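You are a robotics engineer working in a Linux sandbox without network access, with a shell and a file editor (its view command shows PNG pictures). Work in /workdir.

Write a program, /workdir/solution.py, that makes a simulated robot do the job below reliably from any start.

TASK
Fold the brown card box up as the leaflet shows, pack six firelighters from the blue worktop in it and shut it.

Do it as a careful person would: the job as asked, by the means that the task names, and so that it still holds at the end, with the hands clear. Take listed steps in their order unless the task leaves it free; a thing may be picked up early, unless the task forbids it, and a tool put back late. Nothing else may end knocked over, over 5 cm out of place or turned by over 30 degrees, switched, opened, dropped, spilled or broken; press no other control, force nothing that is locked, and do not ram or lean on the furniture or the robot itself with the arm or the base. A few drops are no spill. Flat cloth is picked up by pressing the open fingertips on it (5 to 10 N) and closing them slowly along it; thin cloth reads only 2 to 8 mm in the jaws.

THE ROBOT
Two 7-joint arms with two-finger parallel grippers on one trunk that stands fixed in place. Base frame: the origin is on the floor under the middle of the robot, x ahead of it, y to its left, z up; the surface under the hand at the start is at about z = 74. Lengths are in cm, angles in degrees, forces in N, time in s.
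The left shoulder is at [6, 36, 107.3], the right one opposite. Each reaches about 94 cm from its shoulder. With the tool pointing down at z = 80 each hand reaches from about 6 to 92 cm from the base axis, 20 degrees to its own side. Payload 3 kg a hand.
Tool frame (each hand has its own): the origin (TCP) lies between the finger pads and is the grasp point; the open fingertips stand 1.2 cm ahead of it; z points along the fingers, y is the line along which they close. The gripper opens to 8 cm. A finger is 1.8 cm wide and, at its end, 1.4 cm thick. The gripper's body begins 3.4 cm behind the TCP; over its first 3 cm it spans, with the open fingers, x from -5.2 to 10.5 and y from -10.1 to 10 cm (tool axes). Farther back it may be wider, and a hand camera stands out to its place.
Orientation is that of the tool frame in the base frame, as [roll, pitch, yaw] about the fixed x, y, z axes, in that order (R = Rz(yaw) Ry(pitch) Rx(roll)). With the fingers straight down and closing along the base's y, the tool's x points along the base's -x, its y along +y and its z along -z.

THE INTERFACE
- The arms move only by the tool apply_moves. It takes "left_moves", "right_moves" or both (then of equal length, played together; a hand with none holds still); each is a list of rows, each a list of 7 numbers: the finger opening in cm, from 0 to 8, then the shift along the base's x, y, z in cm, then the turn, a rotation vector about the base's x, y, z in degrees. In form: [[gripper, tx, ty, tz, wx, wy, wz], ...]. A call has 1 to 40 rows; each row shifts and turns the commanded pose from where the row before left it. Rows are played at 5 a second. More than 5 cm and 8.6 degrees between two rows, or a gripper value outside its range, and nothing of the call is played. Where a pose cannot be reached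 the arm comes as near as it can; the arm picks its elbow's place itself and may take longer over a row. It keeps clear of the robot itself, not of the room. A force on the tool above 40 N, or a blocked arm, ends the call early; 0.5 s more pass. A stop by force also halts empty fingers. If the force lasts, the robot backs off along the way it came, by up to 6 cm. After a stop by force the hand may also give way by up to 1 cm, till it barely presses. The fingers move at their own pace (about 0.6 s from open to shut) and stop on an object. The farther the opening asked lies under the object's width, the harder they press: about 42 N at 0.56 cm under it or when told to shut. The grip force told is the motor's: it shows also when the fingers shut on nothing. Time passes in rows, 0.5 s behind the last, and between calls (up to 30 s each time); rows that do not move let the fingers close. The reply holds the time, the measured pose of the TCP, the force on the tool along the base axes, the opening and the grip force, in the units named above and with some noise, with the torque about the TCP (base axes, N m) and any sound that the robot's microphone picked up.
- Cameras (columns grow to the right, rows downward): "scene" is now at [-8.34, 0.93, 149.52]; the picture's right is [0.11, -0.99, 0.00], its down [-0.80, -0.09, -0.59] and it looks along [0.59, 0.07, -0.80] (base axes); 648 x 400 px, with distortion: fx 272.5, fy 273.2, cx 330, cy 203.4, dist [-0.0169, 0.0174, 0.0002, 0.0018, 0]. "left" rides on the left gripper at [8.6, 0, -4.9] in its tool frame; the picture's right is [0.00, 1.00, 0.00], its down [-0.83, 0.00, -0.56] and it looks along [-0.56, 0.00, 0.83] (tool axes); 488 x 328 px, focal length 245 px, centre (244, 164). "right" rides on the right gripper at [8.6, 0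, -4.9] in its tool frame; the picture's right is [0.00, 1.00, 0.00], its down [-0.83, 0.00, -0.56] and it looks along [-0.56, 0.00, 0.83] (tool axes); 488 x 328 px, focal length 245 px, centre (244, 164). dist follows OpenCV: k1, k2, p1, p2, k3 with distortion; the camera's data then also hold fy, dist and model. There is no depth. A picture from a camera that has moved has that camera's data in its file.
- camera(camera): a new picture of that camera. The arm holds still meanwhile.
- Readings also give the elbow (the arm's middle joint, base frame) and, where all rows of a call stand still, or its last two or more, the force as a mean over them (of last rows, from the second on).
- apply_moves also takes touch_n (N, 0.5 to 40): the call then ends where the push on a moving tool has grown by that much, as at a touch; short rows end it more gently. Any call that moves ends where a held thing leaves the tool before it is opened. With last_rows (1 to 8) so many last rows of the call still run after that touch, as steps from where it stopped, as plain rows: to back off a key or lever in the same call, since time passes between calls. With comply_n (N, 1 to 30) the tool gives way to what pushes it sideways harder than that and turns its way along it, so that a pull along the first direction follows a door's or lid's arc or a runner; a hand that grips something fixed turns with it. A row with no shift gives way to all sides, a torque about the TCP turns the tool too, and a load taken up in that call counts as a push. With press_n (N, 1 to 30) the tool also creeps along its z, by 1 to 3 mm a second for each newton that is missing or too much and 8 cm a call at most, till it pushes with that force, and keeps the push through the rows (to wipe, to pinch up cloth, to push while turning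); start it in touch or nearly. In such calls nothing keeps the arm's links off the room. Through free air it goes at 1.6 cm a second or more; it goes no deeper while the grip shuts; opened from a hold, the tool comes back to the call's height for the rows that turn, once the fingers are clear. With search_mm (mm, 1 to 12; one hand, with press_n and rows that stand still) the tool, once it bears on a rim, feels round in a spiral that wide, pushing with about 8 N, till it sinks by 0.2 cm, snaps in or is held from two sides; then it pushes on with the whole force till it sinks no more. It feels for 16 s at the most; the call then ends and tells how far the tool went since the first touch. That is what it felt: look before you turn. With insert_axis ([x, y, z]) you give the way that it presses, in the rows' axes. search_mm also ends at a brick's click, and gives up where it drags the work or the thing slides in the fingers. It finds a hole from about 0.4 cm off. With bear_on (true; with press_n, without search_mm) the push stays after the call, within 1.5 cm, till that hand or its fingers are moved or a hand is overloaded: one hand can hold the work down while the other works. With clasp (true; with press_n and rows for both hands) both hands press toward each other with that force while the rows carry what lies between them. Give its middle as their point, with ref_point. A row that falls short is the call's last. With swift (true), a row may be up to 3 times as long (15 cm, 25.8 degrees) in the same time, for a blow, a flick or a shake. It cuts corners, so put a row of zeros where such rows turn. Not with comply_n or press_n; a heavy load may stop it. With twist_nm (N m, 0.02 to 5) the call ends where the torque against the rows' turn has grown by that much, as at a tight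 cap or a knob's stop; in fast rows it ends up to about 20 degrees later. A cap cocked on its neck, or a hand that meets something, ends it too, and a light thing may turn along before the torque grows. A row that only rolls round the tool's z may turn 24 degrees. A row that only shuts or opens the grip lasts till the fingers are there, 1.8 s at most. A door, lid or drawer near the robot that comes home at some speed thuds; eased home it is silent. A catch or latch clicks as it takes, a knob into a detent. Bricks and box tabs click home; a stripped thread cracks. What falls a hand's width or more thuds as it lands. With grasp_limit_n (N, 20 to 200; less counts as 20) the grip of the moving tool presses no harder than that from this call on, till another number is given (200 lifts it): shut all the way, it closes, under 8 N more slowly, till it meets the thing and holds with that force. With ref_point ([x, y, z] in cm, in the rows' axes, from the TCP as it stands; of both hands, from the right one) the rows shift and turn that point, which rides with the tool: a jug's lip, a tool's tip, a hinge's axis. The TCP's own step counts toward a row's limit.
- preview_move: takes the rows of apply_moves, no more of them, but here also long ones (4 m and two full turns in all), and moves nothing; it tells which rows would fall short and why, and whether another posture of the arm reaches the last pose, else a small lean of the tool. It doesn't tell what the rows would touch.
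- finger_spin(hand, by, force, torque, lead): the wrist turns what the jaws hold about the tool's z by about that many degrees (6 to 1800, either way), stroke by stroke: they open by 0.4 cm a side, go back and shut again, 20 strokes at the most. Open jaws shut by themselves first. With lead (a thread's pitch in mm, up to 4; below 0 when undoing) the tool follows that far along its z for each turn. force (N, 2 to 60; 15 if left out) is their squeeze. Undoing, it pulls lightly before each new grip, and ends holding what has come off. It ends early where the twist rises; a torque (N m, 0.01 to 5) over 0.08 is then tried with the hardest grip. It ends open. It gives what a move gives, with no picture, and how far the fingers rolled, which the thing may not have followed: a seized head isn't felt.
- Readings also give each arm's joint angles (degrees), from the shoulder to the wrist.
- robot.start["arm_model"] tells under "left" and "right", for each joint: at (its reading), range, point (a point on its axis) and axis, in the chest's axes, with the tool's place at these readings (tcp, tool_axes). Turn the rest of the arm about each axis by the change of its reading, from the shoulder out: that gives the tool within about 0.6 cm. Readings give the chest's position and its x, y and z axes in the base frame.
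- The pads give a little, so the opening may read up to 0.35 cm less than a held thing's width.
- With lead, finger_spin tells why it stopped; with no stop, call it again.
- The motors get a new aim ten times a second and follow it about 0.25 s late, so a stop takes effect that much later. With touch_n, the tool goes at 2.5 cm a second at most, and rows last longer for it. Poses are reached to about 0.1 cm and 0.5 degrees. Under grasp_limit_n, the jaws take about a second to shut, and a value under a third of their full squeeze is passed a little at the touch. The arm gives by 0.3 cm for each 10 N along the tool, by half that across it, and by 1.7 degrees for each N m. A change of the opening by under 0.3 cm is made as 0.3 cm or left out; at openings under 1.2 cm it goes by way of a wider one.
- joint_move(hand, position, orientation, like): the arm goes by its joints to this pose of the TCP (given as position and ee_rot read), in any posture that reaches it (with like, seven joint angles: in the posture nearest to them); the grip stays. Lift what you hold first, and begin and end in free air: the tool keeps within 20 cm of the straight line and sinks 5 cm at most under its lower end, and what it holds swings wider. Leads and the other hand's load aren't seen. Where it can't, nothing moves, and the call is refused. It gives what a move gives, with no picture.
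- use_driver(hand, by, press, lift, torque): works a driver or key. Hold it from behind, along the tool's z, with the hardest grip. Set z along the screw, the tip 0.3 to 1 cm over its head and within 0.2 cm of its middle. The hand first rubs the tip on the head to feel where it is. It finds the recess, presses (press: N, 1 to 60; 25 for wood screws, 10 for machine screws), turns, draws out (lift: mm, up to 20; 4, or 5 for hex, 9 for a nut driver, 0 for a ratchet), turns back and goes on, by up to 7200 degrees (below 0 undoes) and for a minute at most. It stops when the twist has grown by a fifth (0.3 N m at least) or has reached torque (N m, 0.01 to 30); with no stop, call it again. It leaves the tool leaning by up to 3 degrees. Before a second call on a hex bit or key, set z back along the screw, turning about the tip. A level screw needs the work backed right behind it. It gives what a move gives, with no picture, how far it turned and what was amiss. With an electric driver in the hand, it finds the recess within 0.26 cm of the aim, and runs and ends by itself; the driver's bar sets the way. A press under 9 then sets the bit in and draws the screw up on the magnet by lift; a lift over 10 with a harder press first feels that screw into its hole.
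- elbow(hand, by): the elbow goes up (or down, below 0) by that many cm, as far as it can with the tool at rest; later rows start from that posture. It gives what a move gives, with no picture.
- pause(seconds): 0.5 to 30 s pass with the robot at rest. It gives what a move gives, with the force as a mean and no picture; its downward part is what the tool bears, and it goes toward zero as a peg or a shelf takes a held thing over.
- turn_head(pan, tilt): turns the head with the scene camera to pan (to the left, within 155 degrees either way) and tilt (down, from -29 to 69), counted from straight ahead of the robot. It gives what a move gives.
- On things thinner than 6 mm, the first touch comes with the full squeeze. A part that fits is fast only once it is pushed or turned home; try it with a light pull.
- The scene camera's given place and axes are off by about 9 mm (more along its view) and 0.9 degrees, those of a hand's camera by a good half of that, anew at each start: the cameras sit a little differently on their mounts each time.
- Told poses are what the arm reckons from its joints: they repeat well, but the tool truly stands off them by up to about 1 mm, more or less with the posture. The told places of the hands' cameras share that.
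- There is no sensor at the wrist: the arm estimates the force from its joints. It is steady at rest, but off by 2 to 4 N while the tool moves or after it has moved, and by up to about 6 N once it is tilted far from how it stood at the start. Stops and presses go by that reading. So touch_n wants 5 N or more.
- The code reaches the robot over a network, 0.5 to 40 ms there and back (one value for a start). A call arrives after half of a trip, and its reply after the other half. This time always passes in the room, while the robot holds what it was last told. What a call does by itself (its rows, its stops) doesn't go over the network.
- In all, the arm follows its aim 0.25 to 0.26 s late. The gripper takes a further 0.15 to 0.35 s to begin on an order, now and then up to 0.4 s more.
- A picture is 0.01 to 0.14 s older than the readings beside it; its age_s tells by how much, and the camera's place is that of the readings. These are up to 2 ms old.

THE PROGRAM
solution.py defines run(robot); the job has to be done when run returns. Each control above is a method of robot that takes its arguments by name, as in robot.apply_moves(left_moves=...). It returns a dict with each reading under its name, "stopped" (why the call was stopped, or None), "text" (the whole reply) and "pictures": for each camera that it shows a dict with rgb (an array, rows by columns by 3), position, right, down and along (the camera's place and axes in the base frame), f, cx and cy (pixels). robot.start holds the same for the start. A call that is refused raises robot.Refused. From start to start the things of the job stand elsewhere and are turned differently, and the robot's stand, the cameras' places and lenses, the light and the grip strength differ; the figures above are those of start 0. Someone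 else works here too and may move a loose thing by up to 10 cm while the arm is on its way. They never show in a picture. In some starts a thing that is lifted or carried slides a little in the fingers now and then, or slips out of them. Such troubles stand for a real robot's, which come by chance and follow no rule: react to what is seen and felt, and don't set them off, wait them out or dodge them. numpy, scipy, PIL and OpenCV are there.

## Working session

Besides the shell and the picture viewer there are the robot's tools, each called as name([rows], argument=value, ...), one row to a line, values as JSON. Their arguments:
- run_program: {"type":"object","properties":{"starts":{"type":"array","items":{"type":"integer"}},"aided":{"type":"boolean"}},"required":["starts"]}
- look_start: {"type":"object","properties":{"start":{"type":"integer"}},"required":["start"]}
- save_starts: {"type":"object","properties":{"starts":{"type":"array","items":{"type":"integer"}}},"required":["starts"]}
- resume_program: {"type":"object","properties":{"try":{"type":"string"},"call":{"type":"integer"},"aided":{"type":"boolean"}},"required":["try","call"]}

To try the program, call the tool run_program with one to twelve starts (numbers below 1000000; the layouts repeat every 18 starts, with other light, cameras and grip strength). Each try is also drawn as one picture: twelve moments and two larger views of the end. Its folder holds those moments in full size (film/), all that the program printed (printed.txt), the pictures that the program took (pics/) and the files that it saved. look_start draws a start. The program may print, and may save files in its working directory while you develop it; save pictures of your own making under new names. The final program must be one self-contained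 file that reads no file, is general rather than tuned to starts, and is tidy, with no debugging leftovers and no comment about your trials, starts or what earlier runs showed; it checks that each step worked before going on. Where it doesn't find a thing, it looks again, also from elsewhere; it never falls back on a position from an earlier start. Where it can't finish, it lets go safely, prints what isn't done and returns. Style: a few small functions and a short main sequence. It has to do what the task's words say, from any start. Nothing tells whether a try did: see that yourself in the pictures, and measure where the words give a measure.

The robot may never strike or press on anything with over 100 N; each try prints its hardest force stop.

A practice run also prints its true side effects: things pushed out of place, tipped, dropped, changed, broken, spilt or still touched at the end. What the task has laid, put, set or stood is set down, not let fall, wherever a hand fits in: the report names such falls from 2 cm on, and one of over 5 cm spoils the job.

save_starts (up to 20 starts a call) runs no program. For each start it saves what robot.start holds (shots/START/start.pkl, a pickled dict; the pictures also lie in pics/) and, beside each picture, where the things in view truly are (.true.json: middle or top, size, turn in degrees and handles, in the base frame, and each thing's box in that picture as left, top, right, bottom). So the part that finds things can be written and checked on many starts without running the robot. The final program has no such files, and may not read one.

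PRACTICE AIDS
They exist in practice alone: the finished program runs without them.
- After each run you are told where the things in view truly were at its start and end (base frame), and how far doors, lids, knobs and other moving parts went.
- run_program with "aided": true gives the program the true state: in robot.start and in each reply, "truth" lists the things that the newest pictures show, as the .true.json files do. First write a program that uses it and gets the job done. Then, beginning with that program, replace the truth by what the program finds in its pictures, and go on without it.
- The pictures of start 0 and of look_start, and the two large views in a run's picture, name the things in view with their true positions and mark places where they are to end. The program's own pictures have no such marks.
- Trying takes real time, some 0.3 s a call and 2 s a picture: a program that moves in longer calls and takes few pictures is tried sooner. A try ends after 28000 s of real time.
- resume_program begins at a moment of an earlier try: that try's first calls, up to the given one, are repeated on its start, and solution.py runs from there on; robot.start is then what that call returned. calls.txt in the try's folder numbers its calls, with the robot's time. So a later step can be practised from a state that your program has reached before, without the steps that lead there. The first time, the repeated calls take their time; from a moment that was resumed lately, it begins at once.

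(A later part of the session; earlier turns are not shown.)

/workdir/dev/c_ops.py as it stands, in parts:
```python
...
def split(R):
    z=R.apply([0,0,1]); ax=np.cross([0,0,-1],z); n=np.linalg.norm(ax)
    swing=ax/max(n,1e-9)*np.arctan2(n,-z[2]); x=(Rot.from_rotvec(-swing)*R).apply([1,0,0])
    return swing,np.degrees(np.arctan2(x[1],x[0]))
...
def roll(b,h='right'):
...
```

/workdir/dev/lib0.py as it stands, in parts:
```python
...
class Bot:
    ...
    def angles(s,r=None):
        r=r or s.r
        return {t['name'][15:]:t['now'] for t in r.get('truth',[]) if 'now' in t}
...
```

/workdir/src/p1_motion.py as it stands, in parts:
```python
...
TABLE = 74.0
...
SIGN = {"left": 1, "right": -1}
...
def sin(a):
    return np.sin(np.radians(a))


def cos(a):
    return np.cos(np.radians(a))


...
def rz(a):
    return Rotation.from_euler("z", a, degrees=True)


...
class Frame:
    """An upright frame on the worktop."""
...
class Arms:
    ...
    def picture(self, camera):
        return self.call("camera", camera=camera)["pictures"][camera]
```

run_program(starts=[0,2,3], aided=true)

```text
start 0: the program ran to its end; ended at 34 s after 22 calls; force stops 0; side effects: none; picture: runs/057_start0/film.png
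truly, at the start (base frame, cm): brown card box middle [46.7, -3.9, 74.1], turned -89.0 degrees; firelighter middle [53.0, 23.5, 75.3], turned 40.0 degrees; brown card box inside top [46.9, -3.9, 74.3], turned -89.0 degrees; firelighter middle [55.4, -31.7, 75.3], turned 83.0 degrees; firelighter middle [44.1, 21.3, 75.3], turned -89.0 degrees; firelighter middle [40.4, 34.0, 75.3], turned -60.0 degrees; firelighter middle [42.8, -21.9, 75.3], turned 54.0 degrees; firelighter middle [52.6, -22.6, 75.3], turned 177.0 degrees; brown card box right back ear middle [55.9, -14.8, 74.1], turned to 0.0 degrees (shut 90.0, open 0.0); brown card box right side middle [46.8, -15.0, 74.1], turned to 0.0 degrees (shut 90.0, open 0.0); brown card box right lid wing middle [64.8, -13.8, 74.1], turned to 0.0 degrees (shut 90.0, open 0.0); brown card box left back ear middle [55.6, 7.3, 74.1], turned to 0.0 degrees (shut 90.0, open 0.0); brown card box left side middle [46.6, 7.2, 74.1], turned to 0.0 degrees (shut 90.0, open 0.0); brown card box left lid wing middle [64.5, 6.5, 74.1], turned to 0.0 degrees (shut 90.0, open 0.0); brown card box right front ear middle [37.6, -15.1, 74.1], turned to 0.0 degrees (shut 90.0, open 0.0); brown card box back wall middle [55.8, -3.8, 74.1], turned to -0.0 degrees (shut 90.0, open 0.0)
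truly, at the end (base frame, cm): brown card box middle [46.7, -3.9, 74.1], turned -89.0 degrees; firelighter middle [53.0, 23.5, 75.3], turned 40.0 degrees; brown card box inside top [46.9, -3.9, 74.3], turned -89.0 degrees; firelighter middle [55.4, -31.7, 75.3], turned 83.0 degrees; firelighter middle [44.1, 21.3, 75.3], turned -89.0 degrees; firelighter middle [40.4, 34.0, 75.3], turned -60.0 degrees; firelighter middle [42.8, -21.9, 75.3], turned 54.0 degrees; firelighter middle [52.6, -22.6, 75.3], turned 177.0 degrees; brown card box right back ear middle [55.9, -14.8, 74.1], turned to 0.0 degrees (shut 90.0, open 0.0); brown card box right side middle [46.8, -15.0, 74.1], turned to 0.0 degrees (shut 90.0, open 0.0); brown card box right front ear middle [37.6, -15.1, 74.1], turned to 0.0 degrees (shut 90.0, open 0.0); brown card box right lid wing middle [64.8, -13.8, 74.1], turned to 0.0 degrees (shut 90.0, open 0.0); brown card box left back ear middle [55.6, 7.3, 74.1], turned to 0.0 degrees (shut 90.0, open 0.0); brown card box left side middle [46.6, 7.2, 74.1], turned to 0.0 degrees (shut 90.0, open 0.0); brown card box left lid wing middle [64.5, 6.5, 74.1], turned to 0.0 degrees (shut 90.0, open 0.0); brown card box left front ear middle [37.3, 7.1, 74.1], turned to 0.0 degrees (shut 90.0, open 0.0)
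truly, parts that move: brown card box right back ear turns from 90 (shut) to 0 (open) degrees: 0 at the start, 0 to 0 on the way, 0 at the end; brown card box right side turns from 90 (shut) to 0 (open) degrees: 0 at the start, 0 to 0 on the way, 0 at the end; brown card box right lid wing turns from 90 (shut) to 0 (open) degrees: 0 at the start, 0 to 0 on the way, 0 at the end; brown card box left back ear turns from 90 (shut) to 0 (open) degrees: 0 at the start, 0 to 0 on the way, 0 at the end; brown card box left side turns from 90 (shut) to 0 (open) degrees: 0 at the start, 0 to 0 on the way, 0 at the end; brown card box left lid wing turns from 90 (shut) to 0 (open) degrees: 0 at the start, 0 to 0 on the way, 0 at the end; brown card box right front ear turns from 90 (shut) to 0 (open) degrees: 0 at the start, 0 to 0 on the way, 0 at the end; brown card box back wall turns from 90 (shut) to 0 (open) degrees: -0 at the start, -0 to -0 on the way, -0 at the end

start 2: the program crashed; ended at 11 s after 8 calls; force stops 0; side effects: none; picture: runs/057_start2/film.png
truly, at the start (base frame, cm): brown card box middle [60.9, 5.2, 74.1], turned -72.0 degrees; firelighter middle [51.8, 25.0, 75.3], turned -93.0 degrees; brown card box inside top [61.1, 5.3, 74.3], turned -72.0 degrees; firelighter middle [68.0, 23.0, 75.3], turned 10.0 degrees; firelighter middle [51.7, -29.8, 75.3], turned 122.0 degrees; firelighter middle [76.9, -24.0, 75.3], turned 140.0 degrees; firelighter middle [54.6, -19.5, 75.3], turned 68.0 degrees; firelighter middle [62.2, 30.8, 75.3], turned -58.0 degrees; brown card box left side middle [57.4, 15.8, 74.1], turned to 0.0 degrees (shut 90.0, open 0.0); brown card box left front ear middle [48.7, 12.9, 74.1], turned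 to 0.0 degrees (shut 90.0, open 0.0); brown card box left back ear middle [66.0, 18.6, 74.1], turned to 0.0 degrees (shut 90.0, open 0.0); brown card box right front ear middle [55.6, -8.2, 74.1], turned to 0.0 degrees (shut 90.0, open 0.0); brown card box left lid wing middle [74.8, 20.5, 74.1], turned to 0.0 degrees (shut 90.0, open 0.0); brown card box right side middle [64.4, -5.3, 74.1], turned to 0.0 degrees (shut 90.0, open 0.0); brown card box front wall middle [52.3, 2.4, 74.1], turned to -0.0 degrees (shut 90.0, open 0.0); brown card box back wall middle [69.6, 8.1, 74.1], turned to -0.0 degrees (shut 90.0, open 0.0)
truly, at the end (base frame, cm): brown card box middle [60.9, 5.2, 74.1], turned -72.0 degrees; firelighter middle [51.8, 25.0, 75.3], turned -93.0 degrees; brown card box inside top [61.1, 5.3, 74.3], turned -72.0 degrees; firelighter middle [68.0, 23.0, 75.3], turned 10.0 degrees; firelighter middle [51.7, -29.8, 75.3], turned 122.0 degrees; firelighter middle [76.9, -24.0, 75.3], turned 140.0 degrees; firelighter middle [54.6, -19.5, 75.3], turned 68.0 degrees; firelighter middle [62.2, 30.8, 75.3], turned -58.0 degrees; brown card box back wall middle [69.6, 8.1, 74.1], turned to -0.0 degrees (shut 90.0, open 0.0); brown card box right back ear middle [73.0, -2.4, 74.1], turned to 0.0 degrees (shut 90.0, open 0.0); brown card box right side middle [64.4, -5.3, 74.1], turned to 0.0 degrees (shut 90.0, open 0.0); brown card box lid middle [77.8, 10.8, 74.1], turned to 0.0 degrees (shut 90.0, open 0.0); brown card box right lid wing middle [81.2, 1.2, 74.1], turned to 0.0 degrees (shut 90.0, open 0.0); brown card box left back ear middle [66.0, 18.6, 74.1], turned to 0.0 degrees (shut 90.0, open 0.0); brown card box left side middle [57.4, 15.8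, 74.1], turned to 0.0 degrees (shut 90.0, open 0.0); brown card box front wall middle [52.3, 2.4, 74.1], turned to -0.0 degrees (shut 90.0, open 0.0)
truly, parts that move: brown card box left side turns from 90 (shut) to 0 (open) degrees: 0 at the start, 0 to 0 on the way, 0 at the end; brown card box left front ear turns from 90 (shut) to 0 (open) degrees: 0 at the start, 0 to 0 on the way, 0 at the end; brown card box left back ear turns from 90 (shut) to 0 (open) degrees: 0 at the start, 0 to 0 on the way, 0 at the end; brown card box right front ear turns from 90 (shut) to 0 (open) degrees: 0 at the start, 0 to 0 on the way, 0 at the end; brown card box left lid wing turns from 90 (shut) to 0 (open) degrees: 0 at the start, 0 to 0 on the way, 0 at the end; brown card box right side turns from 90 (shut) to 0 (open) degrees: 0 at the start, 0 to 0 on the way, 0 at the end; brown card box front wall turns from 90 (shut) to 0 (open) degrees: -0 at the start, -0 to -0 on the way, -0 at the end; brown card box back wall turns from 90 (shut) to 0 (open) degrees: -0 at the start, -0 to -0 on the way, -0 at the end
Traceback (most recent call last):
  File "solution.py", line 214, in run
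    a.travel({h:aim_camera(M,az*SIGN[h],d,tilt)},height=90); out.append((h,a.picture(h)))
    ~~~~~~~~^^^^^^^^^^^^^^^^^^^^^^^^^^^^^^^^^^^^^^^^^^^^^^^
  File "solution.py", line 177, in travel
    self.go(ways)
    ~~~~~~~^^^^^^
  File "solution.py", line 158, in go
    raise Failed("a hand could not get to its place")
<run_path>.Failed: a hand could not get to its place

start 3: the program ran to its end; ended at 36 s after 24 calls; force stops 0; side effects: none; picture: runs/057_start3/film.png
truly, at the start (base frame, cm): brown card box middle [49.4, -4.7, 74.1], turned 70.0 degrees; firelighter middle [49.4, 20.2, 75.3], turned -69.0 degrees; brown card box inside top [49.2, -4.6, 74.3], turned 70.0 degrees; firelighter middle [66.7, 19.2, 75.3], turned 3.0 degrees; firelighter middle [67.5, -15.4, 75.3], turned 150.0 degrees; firelighter middle [40.8, -25.5, 75.3], turned 81.0 degrees; firelighter middle [38.8, -34.0, 75.3], turned 102.0 degrees; firelighter middle [60.4, 31.1, 75.3], turned -47.0 degrees; brown card box left front ear middle [54.3, -18.3, 74.1], turned to 0.0 degrees (shut 90.0, open 0.0); brown card box left side middle [45.6, -15.2, 74.1], turned to 0.0 degrees (shut 90.0, open 0.0); brown card box right back ear middle [44.6, 8.8, 74.1], turned to 0.0 degrees (shut 90.0, open 0.0); brown card box right side middle [53.1, 5.8, 74.1], turned to 0.0 degrees (shut 90.0, open 0.0); brown card box front wall middle [58.0, -7.8, 74.1], turned to -0.0 degrees (shut 90.0, open 0.0); brown card box wall top middle [60.1, -8.6, 74.1], turned to -0.0 degrees (shut 90.0, open 0.0); brown card box inner wall middle [62.2, -9.3, 74.1], turned to 0.0 degrees (shut 90.0, open 0.0); brown card box right lid wing middle [35.9, 10.9, 74.1], turned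 to 0.0 degrees (shut 90.0, open 0.0)
truly, at the end (base frame, cm): brown card box middle [49.4, -4.7, 74.1], turned 70.0 degrees; firelighter middle [49.4, 20.2, 75.3], turned -69.0 degrees; brown card box inside top [49.2, -4.6, 74.3], turned 70.0 degrees; firelighter middle [66.7, 19.2, 75.3], turned 3.0 degrees; firelighter middle [67.5, -15.4, 75.3], turned 150.0 degrees; firelighter middle [40.8, -25.5, 75.3], turned 81.0 degrees; firelighter middle [38.8, -34.0, 75.3], turned 102.0 degrees; firelighter middle [60.4, 31.1, 75.3], turned -47.0 degrees; brown card box left front ear middle [54.3, -18.3, 74.1], turned to 0.0 degrees (shut 90.0, open 0.0); brown card box left side middle [45.6, -15.2, 74.1], turned to 0.0 degrees (shut 90.0, open 0.0); brown card box left back ear middle [37.1, -12.1, 74.1], turned to 0.0 degrees (shut 90.0, open 0.0); brown card box right back ear middle [44.6, 8.8, 74.1], turned to 0.0 degrees (shut 90.0, open 0.0); brown card box inner wall middle [62.2, -9.3, 74.1], turned to 0.0 degrees (shut 90.0, open 0.0); brown card box wall top middle [60.1, -8.6, 74.1], turned to -0.0 degrees (shut 90.0, open 0.0); brown card box front wall middle [58.0, -7.8, 74.1], turned to -0.0 degrees (shut 90.0, open 0.0); brown card box right lid wing middle [35.9, 10.9, 74.1], turned to 0.0 degrees (shut 90.0, open 0.0)
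truly, parts that move: brown card box left front ear turns from 90 (shut) to 0 (open) degrees: 0 at the start, 0 to 0 on the way, 0 at the end; brown card box left side turns from 90 (shut) to 0 (open) degrees: 0 at the start, 0 to 0 on the way, 0 at the end; brown card box right back ear turns from 90 (shut) to 0 (open) degrees: 0 at the start, 0 to 0 on the way, 0 at the end; brown card box right side turns from 90 (shut) to 0 (open) degrees: 0 at the start, 0 to 0 on the way, 0 at the end; brown card box front wall turns from 90 (shut) to 0 (open) degrees: -0 at the start, -0 to -0 on the way, -0 at the end; brown card box wall top turns from 90 (shut) to 0 (open) degrees: -0 at the start, -0 to -0 on the way, -0 at the end; brown card box inner wall turns from 90 (shut) to 0 (open) degrees: 0 at the start, 0 to 0 on the way, 0 at the end; brown card box right lid wing turns from 90 (shut) to 0 (open) degrees: 0 at the start, 0 to 0 on the way, 0 at the end
```

```bash
cd /workdir; cat > src/p2_vision.py <<'EOF'

# ---------------------------------------------------------------- the box

def mirrored(half):
    return half + [(u, -v) for u, v in reversed(half)]


def panels():
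    """Name: (parent, a point of the crease, outward direction, outline in the flat blank)."""
    table = {
        "base": (None, (0, 0), 0, mirrored([(-7.16, 9.15), (7.17, 9.15)])),
        "front": ("base", (-7.16, 0), 180, mirrored([(-11.06, 9.15), (-7.16, 9.15)])),
        "top": ("front", (-11.06, 0), 180, mirrored([(-11.71, 8.7), (-11.06, 8.7)])),
        "inner": ("top", (-11.71, 0), 180, mirrored([(-15.3, 8.7), (-11.71, 8.7)])),
        "back": ("base", (7.17, 0), 0, mirrored([(7.17, 9.15), (11.05, 9.15)])),
        "lid": ("back", (11.05, 0), 0, mirrored([(11.05, 8.7), (24.39, 8.7)])),
        "flap": ("lid", (24.39, 0), 0, mirrored([(24.39, 8.7), (27.4, 7.7)])),
    }
    for side, s in SIGN.items():
        for name, parent, (u, v), outward, outline in (
            (" side", "base", (0, 9.15), 90,
             [(-6.83, 9.15), (6.83, 9.15), (6.83, 13.07), (-6.83, 13.07)]),
            (" front ear", side + " side", (-6.83, 11), 180,
             [(-6.83, 9.25), (-6.83, 12.9), (-9.7, 12.9), (-11.68, 12.0), (-11.68, 9.25)]),
            (" back ear", side + " side", (6.83, 11), 0,
             [(6.83, 9.25), (6.83, 12.9), (9.3, 12.9), (11.27, 12.0), (11.27, 9.25)]),
            (" wing", "lid", (18, 8.7), 90,
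             [(11.6, 8.7), (12.4, 10.8), (14.4, 11.6), (22.5, 11.6), (24.2, 8.7)]),
        ):
            table[side + name] = (parent, (u, s * v), s * outward, [(a, s * b) for a, b in outline])
    return table


PANELS = panels()
SLABS = {name: np.array([(u, v, z) for z in (0, 0.3) for u, v in panel[3]])
         for name, panel in PANELS.items()}


def corners(state):
    """Every panel's corners in the base frame, for a state of x, y, yaw and fold angles."""
    placed = {None: (rz(state["yaw"]).as_matrix(), np.array([state["x"], state["y"], TABLE]))}
    for name, (parent, hinge, outward, _) in PANELS.items():
        axis = np.array([sin(outward), -cos(outward), 0])
        fold = cv2.Rodrigues(axis * np.radians(state.get(name, 0)))[0]
        pivot = np.array([*hinge, 0.15])
        turn, origin = placed[parent]
        placed[name] = turn @ fold, origin + turn @ (pivot - fold @ pivot)
    return [SLABS[name] @ placed[name][0].T + placed[name][1] for name in PANELS]


# ---------------------------------------------------------------- pictures

class View:
    """One picture. The mount is how far its camera sits off the place that is told."""

    def __init__(self, camera, picture, mount):
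        self.camera, self.picture, self.mount = camera, picture, mount
        rgb = cv2.GaussianBlur(picture["rgb"].astype("f4"), (0, 0), 0.7)
        self.warmth = rgb[..., 0] - rgb[..., 2]
        self.hue = self.warmth / (rgb.sum(2) + 20)
        self.brown, self.blue = self.hue > 0.12, self.hue < -0.07

    def project(self, points, mount=None):
        told, mount = self.picture, self.mount if mount is None else mount
        axes = np.array([told["right"], told["down"], told["along"]], float)
        local = (points - np.array(told["position"])) @ axes.T - mount[:3]
        local = local @ cv2.Rodrigues(np.radians(mount[3:]))[0]
        flat = local[..., :2] / np.maximum(local[..., 2:], 1)
        k1, k2, p1, p2, _ = told.get("dist", [0] * 5)
        r2 = np.minimum((flat ** 2).sum(-1, keepdims=True), 4)
        flat = flat * (1 + k1 * r2 + k2 * r2 ** 2 + 2 * flat @ [[p2], [p1]]) + r2 * [p2, p1]
        return flat * [told["f"], told.get("fy", told["f"])] + [told["cx"], told["cy"]]

    def read(self, image, pixels):
        pixels = pixels.astype("f4")
        return cv2.remap(image, pixels[..., 0], pixels[..., 1], cv2.INTER_LINEAR)

    def draw(self, solids):
        mask = np.zeros(self.hue.shape, "u1")
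        for solid in solids:
            hull = cv2.convexHull((self.project(solid) * 16).astype("i4"))
            cv2.fillConvexPoly(mask, hull, 1, shift=4)
        return mask

    def outline(self, solids):
        """Points on the outer rim of the solids: pairs of corners, shares and normals."""
        pairs, shares, first = [], [], 0
        pixels = self.project(np.concatenate(solids))
        for solid in solids:
            hull = first + cv2.convexHull(pixels[first:first + len(solid)].astype("f4"),
                                          returnPoints=False)[:, 0]
            for a, b in zip(hull, np.roll(hull, -1)):
                n = int(min(np.linalg.norm(pixels[b] - pixels[a]), 600) / 4)
                pairs += [(a, b)] * n
                shares += [(i + 0.5) / n for i in range(n)]
            first += len(solid)
        pairs, shares = np.array(pairs, int).reshape(-1, 2), np.array(shares)[:, None]
        along = pixels[pairs[:, 1]] - pixels[pairs[:, 0]]
        normals = along[:, ::-1] * [1, -1] / np.linalg.norm(along, axis=1, keepdims=True)
        points = pixels[pairs[:, 0]] + shares * along
        beyond = points[:, None] + normals[:, None] * [[2], [4]]
        free = self.read(1 - self.draw(solids).astype("f4"), beyond).min(1) > 0.9
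        return pairs[free], shares[free], normals[free], points[free]

    def rim(self, points, normals, reach):
        """How far along each normal brown gives way to something else, and whether it does."""
        steps = np.arange(-reach - 2, reach + 2.1, 0.5)
        lines = points[:, None] + normals[:, None] * steps[:, None]
        warmth, hue = self.read(self.warmth, lines), self.read(self.hue, lines)
        inside = self.read(np.ones_like(self.hue), lines).min(1) > 0.99
        drop = (hue[:, :-8] - hue[:, 8:]) * (hue[:, :-8] > 0.12) * (hue[:, 8:] < 0.08)
        rows, best = np.arange(len(points)), (drop * (1 - 0.02 * abs(steps[4:-4]))).argmax(1)
        found = inside & (drop[rows, best] > 0.12)
        around = warmth[rows[:, None], best[:, None] + np.arange(9)]
        high, low = around[:, :1], around[:, -1:]
        share = np.clip((around - low) / np.maximum(high - low, 1), 0, 1).sum(1)
        return steps[best] + 0.5 * (share - 0.5), found


def refine(views, state, spread, mounts=(), reaches=(10, 6, 3, 2)):
    """Fit the state, and the mounts of the named cameras, to the rims in the views.

    The spread tells which parts of the state are free, and how far off each may be.
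    """
    names = list(spread)
    cameras = {view.camera: view.mount for view in views if view.camera in mounts}
    guess = np.concatenate([[state[name] for name in names], *cameras.values()])
    scale = np.concatenate([list(spread.values()), np.ones(6 * len(cameras))])

    def unpack(values):
        return ({**state, **dict(zip(names, values))},
                dict(zip(cameras, values[len(names):].reshape(-1, 6))))

    def misses(values):
        trial, moved = unpack(values)
        points, found = np.concatenate(corners(trial)), []
        for view, (pairs, shares, normals, seen) in zip(views, rims):
            spots = points[pairs[:, 0]] * (1 - shares) + points[pairs[:, 1]] * shares
            found.append(((view.project(spots, moved.get(view.camera)) - seen) * normals).sum(1))
        return np.concatenate([*found, (values - guess) / scale])

    values = guess
    for reach in reaches:
        rims, solids = [], corners(unpack(values)[0])
        for view in views:
            pairs, shares, normals, points = view.outline(solids)
            offsets, found = view.rim(points, normals, reach)
            seen = points + normals * offsets[:, None]
            rims.append((pairs[found], shares[found], normals[found], seen[found]))
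        values = least_squares(misses, values, loss="cauchy", f_scale=reach / 3,
                               x_scale=scale, diff_step=None, max_nfev=12).x
        for camera, mount in unpack(values)[1].items():
            cameras[camera][:] = mount
    return unpack(values)[0]

EOF
cat > dev/v1.py <<'EOF'
import sys,pickle,time; exec(open('/workdir/src/p1_motion.py').read()+open('/workdir/src/p2_vision.py').read())
np.set_printoptions(precision=2,suppress=True,linewidth=200)
def load(run):
    pics,T=pickle.load(open(f'/workdir/runs/{run}/cal.pkl','rb')); t=[t for t in T if t['name']=='brown card box'][0]
    M={c:np.zeros(6) for c in ('scene','left','right')}; V=[View(c,p,M[c]) for c,p in pics]
    s={n:0. for n in PANELS if n!='base'}; s.update(x=t['centre'][0],y=t['centre'][1],yaw=t['yaw']+90); return V,M,s,T
def rect(v,s,k=25,z=0.3):
    U,W=np.meshgrid(np.arange(-17,29,1/k),np.arange(14,-14,-1/k)); B=Frame(s['x'],s['y'],s['yaw'])
    P=B.origin+np.c_[U.ravel(),W.ravel(),U.ravel()*0+z]@B.turn.as_matrix().T
    px=v.project(P).reshape(*U.shape,2).astype('f4'); return cv2.remap(v.picture['rgb'],px[...,0],px[...,1],cv2.INTER_CUBIC)
if __name__=='__main__':
  for run in ('057_start3','057_start0'):
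    V,M,s0,T=load(run); t0=time.time()
    s=refine(V,s0,dict(x=3,y=3,yaw=5),M,(14,10,6,3,2,2)); print(run,time.time()-t0,[round(s[k]-s0[k],2) for k in ('x','y','yaw')],M)
    for v in V:
        p,sh,n,pt=v.outline(corners(s)); o,f=v.rim(pt,n,3); print(v.camera,len(o),f.sum(),o[f].mean().round(2),o[f].std().round(2),np.percentile(v.hue[v.draw(corners(s))>0],[5,50]),np.median(v.hue[v.blue]))
  k=28; im=rect(V[3],s,k)[...,::-1].copy()
  for p in PANELS.values(): cv2.polylines(im,[(np.array([[(u+17)*k,(14-v)*k] for u,v in p[3]])*16).astype('i4')],True,(0,255,0),1,cv2.LINE_AA,4)
  cv2.imwrite('/workdir/pics/v.png',im)
EOF
python3 dev/v1.py
```

```text
057_start3 0.9687068462371826 [np.float64(0.02), np.float64(-0.07), np.float64(-0.45)] {'scene': array([ 0.25, -0.01,  1.  , -0.03,  1.14, -0.28]), 'left': array([ 0.29,  0.3 ,  0.24,  0.48, -0.64,  0.46]), 'right': array([ 0.3 , -0.24,  0.04, -0.15,  0.31,  0.34])}
scene 69 48 0.01 0.32 [0.09 0.16] -0.073554926
left 163 125 -0.09 0.89 [0.13 0.16] -0.07179714
left 199 155 0.19 0.98 [0.13 0.17] -0.07211512
left 218 155 0.14 1.01 [0.11 0.17] -0.071732685
left 176 126 0.17 0.97 [0.14 0.17] -0.0721283
right 162 125 0.05 0.8 [0.18 0.22] nan
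right 186 145 -0.04 0.88 [0.19 0.23] nan
right 266 181 0.16 1.21 [0.18 0.22] nan
right 172 125 -0.03 1.07 [0.19 0.22] nan
057_start0 0.9471876621246338 [np.float64(-0.03), np.float64(0.1), np.float64(-1.25)] {'scene': array([-0.04,  0.01,  1.56, -0.4 ,  0.13,  1.08]), 'left': array([ 0.27, -0.23, -0.6 ,  0.75, -0.19,  0.46]), 'right': array([-0.15,  0.23,  0.29,  0.1 ,  0.01,  0.53])}
scene 69 69 -0.01 0.39 [0.07 0.15] -0.0768085
left 162 157 -0.17 0.94 [0.1  0.16] -0.072108
left 194 181 -0.05 1.05 [0.11 0.17] -0.07235401
left 258 221 0.12 1.11 [0.08 0.16] -0.07131739
left 181 175 -0.03 0.96 [0.12 0.17] -0.07239424
right 163 159 -0.11 0.91 [0.11 0.17] -0.0712478
right 200 187 -0.03 1.06 [0.12 0.17] -0.07088691
right 263 227 0.19 1.25 [0.06 0.17] -0.071254484
right 159 157 -0.13 0.86 [0.14 0.17] -0.07132067
numpy/_core/fromnumeric.py:3860: RuntimeWarning: Mean of empty slice.
  return _methods._mean(a, axis=axis, dtype=dtype,
numpy/_core/_methods.py:144: RuntimeWarning: invalid value encountered in divide
  ret = ret.dtype.type(ret / rcount)
```

View /workdir/pics/v.png

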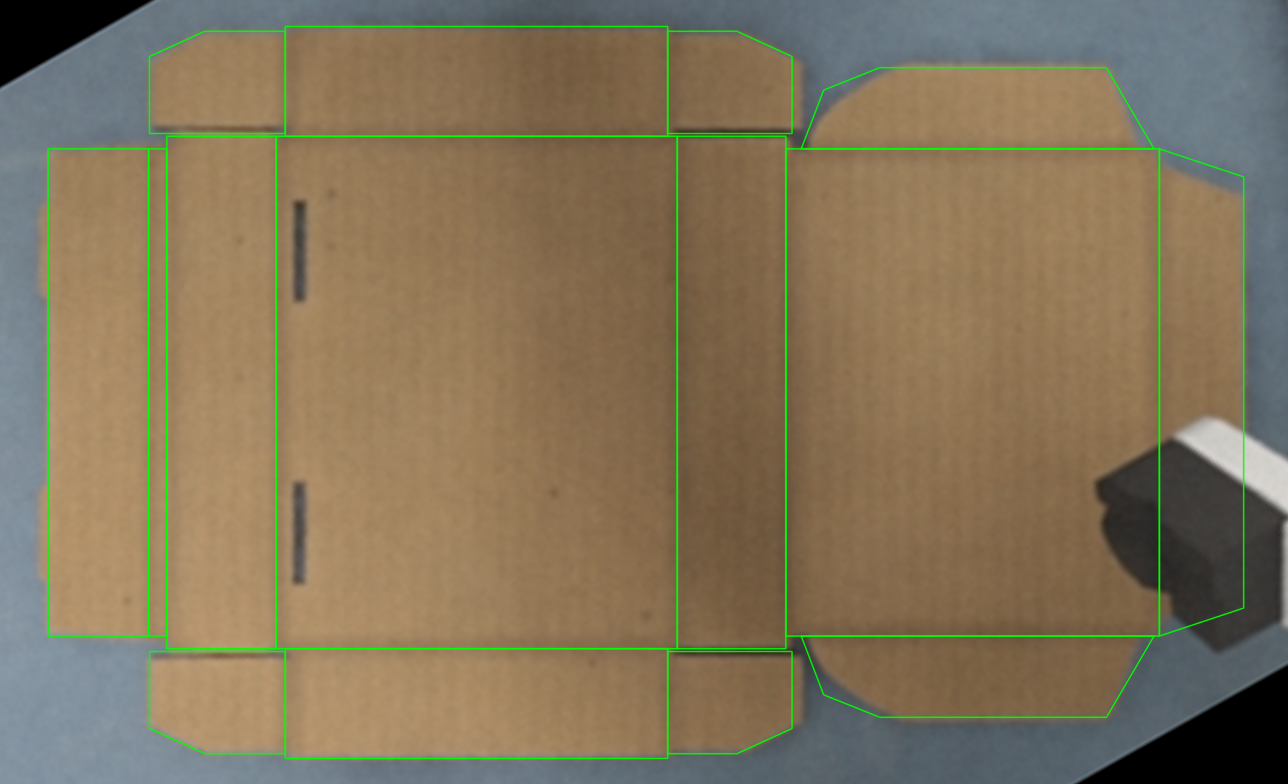

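```bash
cd /workdir; python3 - <<'EOF'
s=open('src/p2_vision.py').read()
s=s.replace("mirrored([(-11.71, 8.7), (-11.06, 8.7)])","mirrored([(-11.71, 8.85), (-11.06, 8.85)])").replace("mirrored([(-15.3, 8.7), (-11.71, 8.7)])),","mirrored([(-15.3, 8.85), (-11.71, 8.85)])),")
s=s.replace("mirrored([(11.05, 8.7), (24.39, 8.7)])","mirrored([(11.05, 8.7), (24.39, 8.7)])").replace("mirrored([(24.39, 8.7), (27.4, 7.7)])","mirrored([(24.39, 8.15), (27.4, 7.05)])")
s=s.replace("[(6.83, 9.25), (6.83, 12.9), (9.3, 12.9), (11.27, 12.0), (11.27, 9.25)]","[(6.83, 9.4), (6.83, 12.9), (9.7, 12.9), (11.68, 11.9), (11.68, 9.4)]")
s=s.replace("[(-6.83, 9.25), (-6.83, 12.9), (-9.7, 12.9), (-11.68, 12.0), (-11.68, 9.25)]","[(-6.83, 9.4), (-6.83, 12.9), (-9.7, 12.9), (-11.68, 11.9), (-11.68, 9.4)]")
s=s.replace("[(11.6, 8.7), (12.4, 10.8), (14.4, 11.6), (22.5, 11.6), (24.2, 8.7)]),","[(11.8, 8.7), (12.5, 10.2), (13.7, 11.2), (15.3, 11.7), (22.5, 11.7), (23.7, 8.7)]),\n            (\" tab\", \"inner\", (0, 0), 0, [(-15.6, 3.2), (-15.6, 6.7), (-15.3, 6.7), (-15.3, 3.2)]),")
s=s.replace('''        self.warmth = rgb[..., 0] - rgb[..., 2]
        self.hue = self.warmth / (rgb.sum(2) + 20)
        self.brown, self.blue = self.hue > 0.12, self.hue < -0.07
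''','''        hue = (rgb[..., 0] - rgb[..., 2]) / (rgb.sum(2) + 20)
        worktop = np.median(rgb[hue < np.percentile(hue, 12)], axis=0)
        rgb *= worktop.mean() / worktop
        self.warmth = rgb[..., 0] - rgb[..., 2]
        self.hue = self.warmth / (rgb.sum(2) + 20)   # worktop 0, grey 0.08, card 0.23
        self.brown, self.blue = self.hue > 0.16, self.hue < 0.035
''').replace("(hue[:, :-8] > 0.12) * (hue[:, 8:] < 0.08)","(hue[:, :-8] > 0.15) * (hue[:, 8:] < 0.13)").replace("drop[rows, best] > 0.12","drop[rows, best] > 0.09")
open('src/p2_vision.py','w').write(s)
EOF
cat > dev/v2.py <<'EOF'
exec(open('/workdir/dev/v1.py').read().split("if __name__")[0])
from collections import defaultdict
D=defaultdict(list); P=np.concatenate(list(SLABS.values())); acc=[]
for run in ('057_start3','057_start0'):
    V,M,s0,T=load(run); t0=time.time()
    s=refine(V,s0,dict(x=3,y=3,yaw=5),M,(14,10,6,3,2,2)); print(run,[round(float(s[k]-s0[k]),2) for k in ('x','y','yaw')],M,[t['pivot'] for t in T if t['name'].endswith(' lid')])
    for v in V:
        p,sh,n,pt=v.outline(corners(s)); o,f=v.rim(pt,n,3); print(v.camera,len(o),f.sum(),o[f].mean().round(2),o[f].std().round(2),np.percentile(v.hue[v.draw(corners(s))>0],[5,50]),end=' | ')
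        if v.camera=='scene': continue
        C=np.concatenate(corners(s))
        for (a,b),oo,ff in zip(p,o,f):
            if ff and np.linalg.norm(P[a,:2]-P[b,:2])>.1:
                d=np.linalg.norm(C[a]-v.picture['position'])/245
                D[tuple(sorted([(float(P[a,0]),abs(float(P[a,1]))),(float(P[b,0]),abs(float(P[b,1])))]))].append((oo*d,P[a,2]))
    print()
for k,v in sorted(D.items()):
    v=np.array(v); print(k,len(v),'top %.2f bottom %.2f'%(np.median(v[v[:,1]>0,0]),np.median(v[v[:,1]==0,0])))
k=40; ims=[rect(v,s,k)[:260] for v in (V[3],V[7])]+[rect(v,s,k)[::-1][:260] for v in (V[3],V[7])]
for im in ims:
  pass
im=np.vstack([np.ascontiguousarray(i[...,::-1]) for i in ims])
for j in range(4):
  for p in PANELS.values():
    if max(v for u,v in p[3])>7:cv2.polylines(im[j*260:j*260+260],[(np.array([[(u+17)*k,(14-v)*k] for u,v in p[3]])*16).astype('i4')],True,(0,255,0),1,cv2.LINE_AA,4)
cv2.imwrite('/workdir/pics/v.png',im[:780])
EOF
python3 dev/v2.py 2>&1 | grep -v Warn
```

```text
  return _methods._mean(a, axis=axis, dtype=dtype,
  ret = ret.dtype.type(ret / rcount)
057_start3 [0.02, -0.01, 0.24] {'scene': array([ 1.25, -0.18,  1.69, -0.07,  0.53, -0.38]), 'left': array([-0.1 , -0.13,  0.37, -0.05, -0.04,  0.15]), 'right': array([ 0.43, -0.18,  0.07, -0.08,  0.13, -0.11])} []
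scene 74 70 0.02 0.31 [0.16 0.23] | left 162 151 0.14 0.7 [0.2  0.23] | left 198 189 0.06 0.72 [0.2  0.24] | left 221 188 -0.15 0.77 [0.17 0.23] | left 182 179 0.03 0.64 [0.21 0.24] | right 161 130 -0.02 0.45 [0.19 0.23] | right 182 147 -0.12 0.67 [0.2  0.23] | right 265 186 -0.09 0.64 [0.2  0.23] | right 180 168 0.25 0.91 [0.21 0.23] | 
057_start0 [-0.04, 0.06, -0.7] {'scene': array([ 0.07, -0.17,  1.51, -0.6 ,  0.07,  0.54]), 'left': array([ 0.24, -0.21, -0.61,  0.81, -0.14, -0.08]), 'right': array([-0.44,  0.26,  0.3 ,  0.15,  0.41,  0.21])} []
scene 68 68 0.03 0.22 [0.15 0.23] | left 156 155 -0.15 0.47 [0.17 0.23] | left 191 190 -0.01 0.55 [0.19 0.23] | left 261 242 -0.12 0.48 [0.16 0.23] | left 181 178 -0.19 0.54 [0.19 0.24] | right 159 159 -0.2 0.41 [0.18 0.23] | right 206 205 -0.11 0.49 [0.19 0.23] | right 260 238 -0.11 0.64 [0.14 0.24] | right 159 159 -0.25 0.68 [0.2  0.24] | 
((-15.6, 3.2), (-15.6, 6.7)) 132 top 0.01 bottom -0.00
((-15.3, 8.85), (-15.3, 8.85)) 220 top 0.03 bottom 0.01
((-15.3, 8.85), (-11.71, 8.85)) 156 top -0.14 bottom -0.16
((-11.68, 9.4), (-11.68, 11.9)) 112 top 0.08 bottom 0.10
((-11.68, 11.9), (-9.7, 12.9)) 87 top -0.01 bottom -0.00
((-9.7, 12.9), (-6.83, 12.9)) 129 top -0.06 bottom -0.02
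((-6.83, 13.07), (6.83, 13.07)) 696 top -0.03 bottom -0.04
((6.83, 9.4), (11.68, 9.4)) 7 top -0.05 bottom -0.13
((6.83, 12.9), (9.7, 12.9)) 130 top -0.08 bottom -0.04
((9.7, 12.9), (11.68, 11.9)) 100 top -0.14 bottom -0.16
((11.05, 8.7), (24.39, 8.7)) 37 top 0.07 bottom 0.07
((11.05, 9.15), (11.05, 9.15)) 9 top 0.21 bottom 0.14
((11.68, 9.4), (11.68, 11.9)) 79 top -0.11 bottom -0.18
((11.8, 8.7), (12.5, 10.2)) 22 top 0.07 bottom 0.01
((12.5, 10.2), (13.7, 11.2)) 65 top -0.12 bottom -0.12
((13.7, 11.2), (15.3, 11.7)) 70 top -0.02 bottom -0.04
((15.3, 11.7), (22.5, 11.7)) 329 top 0.04 bottom 0.05
((22.5, 11.7), (23.7, 8.7)) 126 top 0.06 bottom 0.02
((24.39, 8.15), (27.4, 7.05)) 102 top 0.01 bottom 0.03
((24.39, 8.7), (24.39, 8.7)) 16 top 0.01 bottom 0.14
((27.4, 7.05), (27.4, 7.05)) 240 top 0.05 bottom nan
```

```bash
cd /workdir; ls; ls dev src; wc -l src/* dev/*.py
```

```text
__pycache__
dev
list.py
list2.py
pics
runs
shots
solution.py
src
start0
dev:
a_base.py
b_truth.py
c1.py
c_ops.py
e1.py
e10.py
e11.py
e12.py
e13.py
e14.py
e15.py
e16.py
e17.py
e18.py
e19.py
e2.py
e20.py
e21.py
e22.py
e23.py
e24.py
e25.py
e26.py
e27.py
e28.py
e29.py
e3.py
e30.py
e31.py
e32.py
e33.py
e4.py
e5.py
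e6.py
e7.py
e8.py
e9.py
edges.py
last.sh
lib0.py
lib1.py
mk.sh
show.py
v1.py
v2.py

src:
p1_motion.py
p2_vision.py
  203 src/p1_motion.py
  159 src/p2_vision.py
   72 dev/a_base.py
   23 dev/b_truth.py
   13 dev/c1.py
  248 dev/c_ops.py
   16 dev/e1.py
   17 dev/e10.py
   16 dev/e11.py
    5 dev/e12.py
   14 dev/e13.py
    9 dev/e14.py
   25 dev/e15.py
   17 dev/e16.py
   10 dev/e17.py
    4 dev/e18.py
    6 dev/e19.py
   39 dev/e2.py
    5 dev/e20.py
    6 dev/e21.py
   33 dev/e22.py
   50 dev/e23.py
   36 dev/e24.py
    4 dev/e25.py
    4 dev/e26.py
   14 dev/e27.py
   28 dev/e28.py
    8 dev/e29.py
   48 dev/e3.py
   44 dev/e30.py
   40 dev/e31.py
   14 dev/e32.py
   25 dev/e33.py
   48 dev/e4.py
   49 dev/e5.py
   51 dev/e6.py
   10 dev/e7.py
   19 dev/e8.py
    8 dev/e9.py
   14 dev/edges.py
   53 dev/lib0.py
   89 dev/lib1.py
    7 dev/show.py
   19 dev/v1.py
   25 dev/v2.py
 1647 total
```

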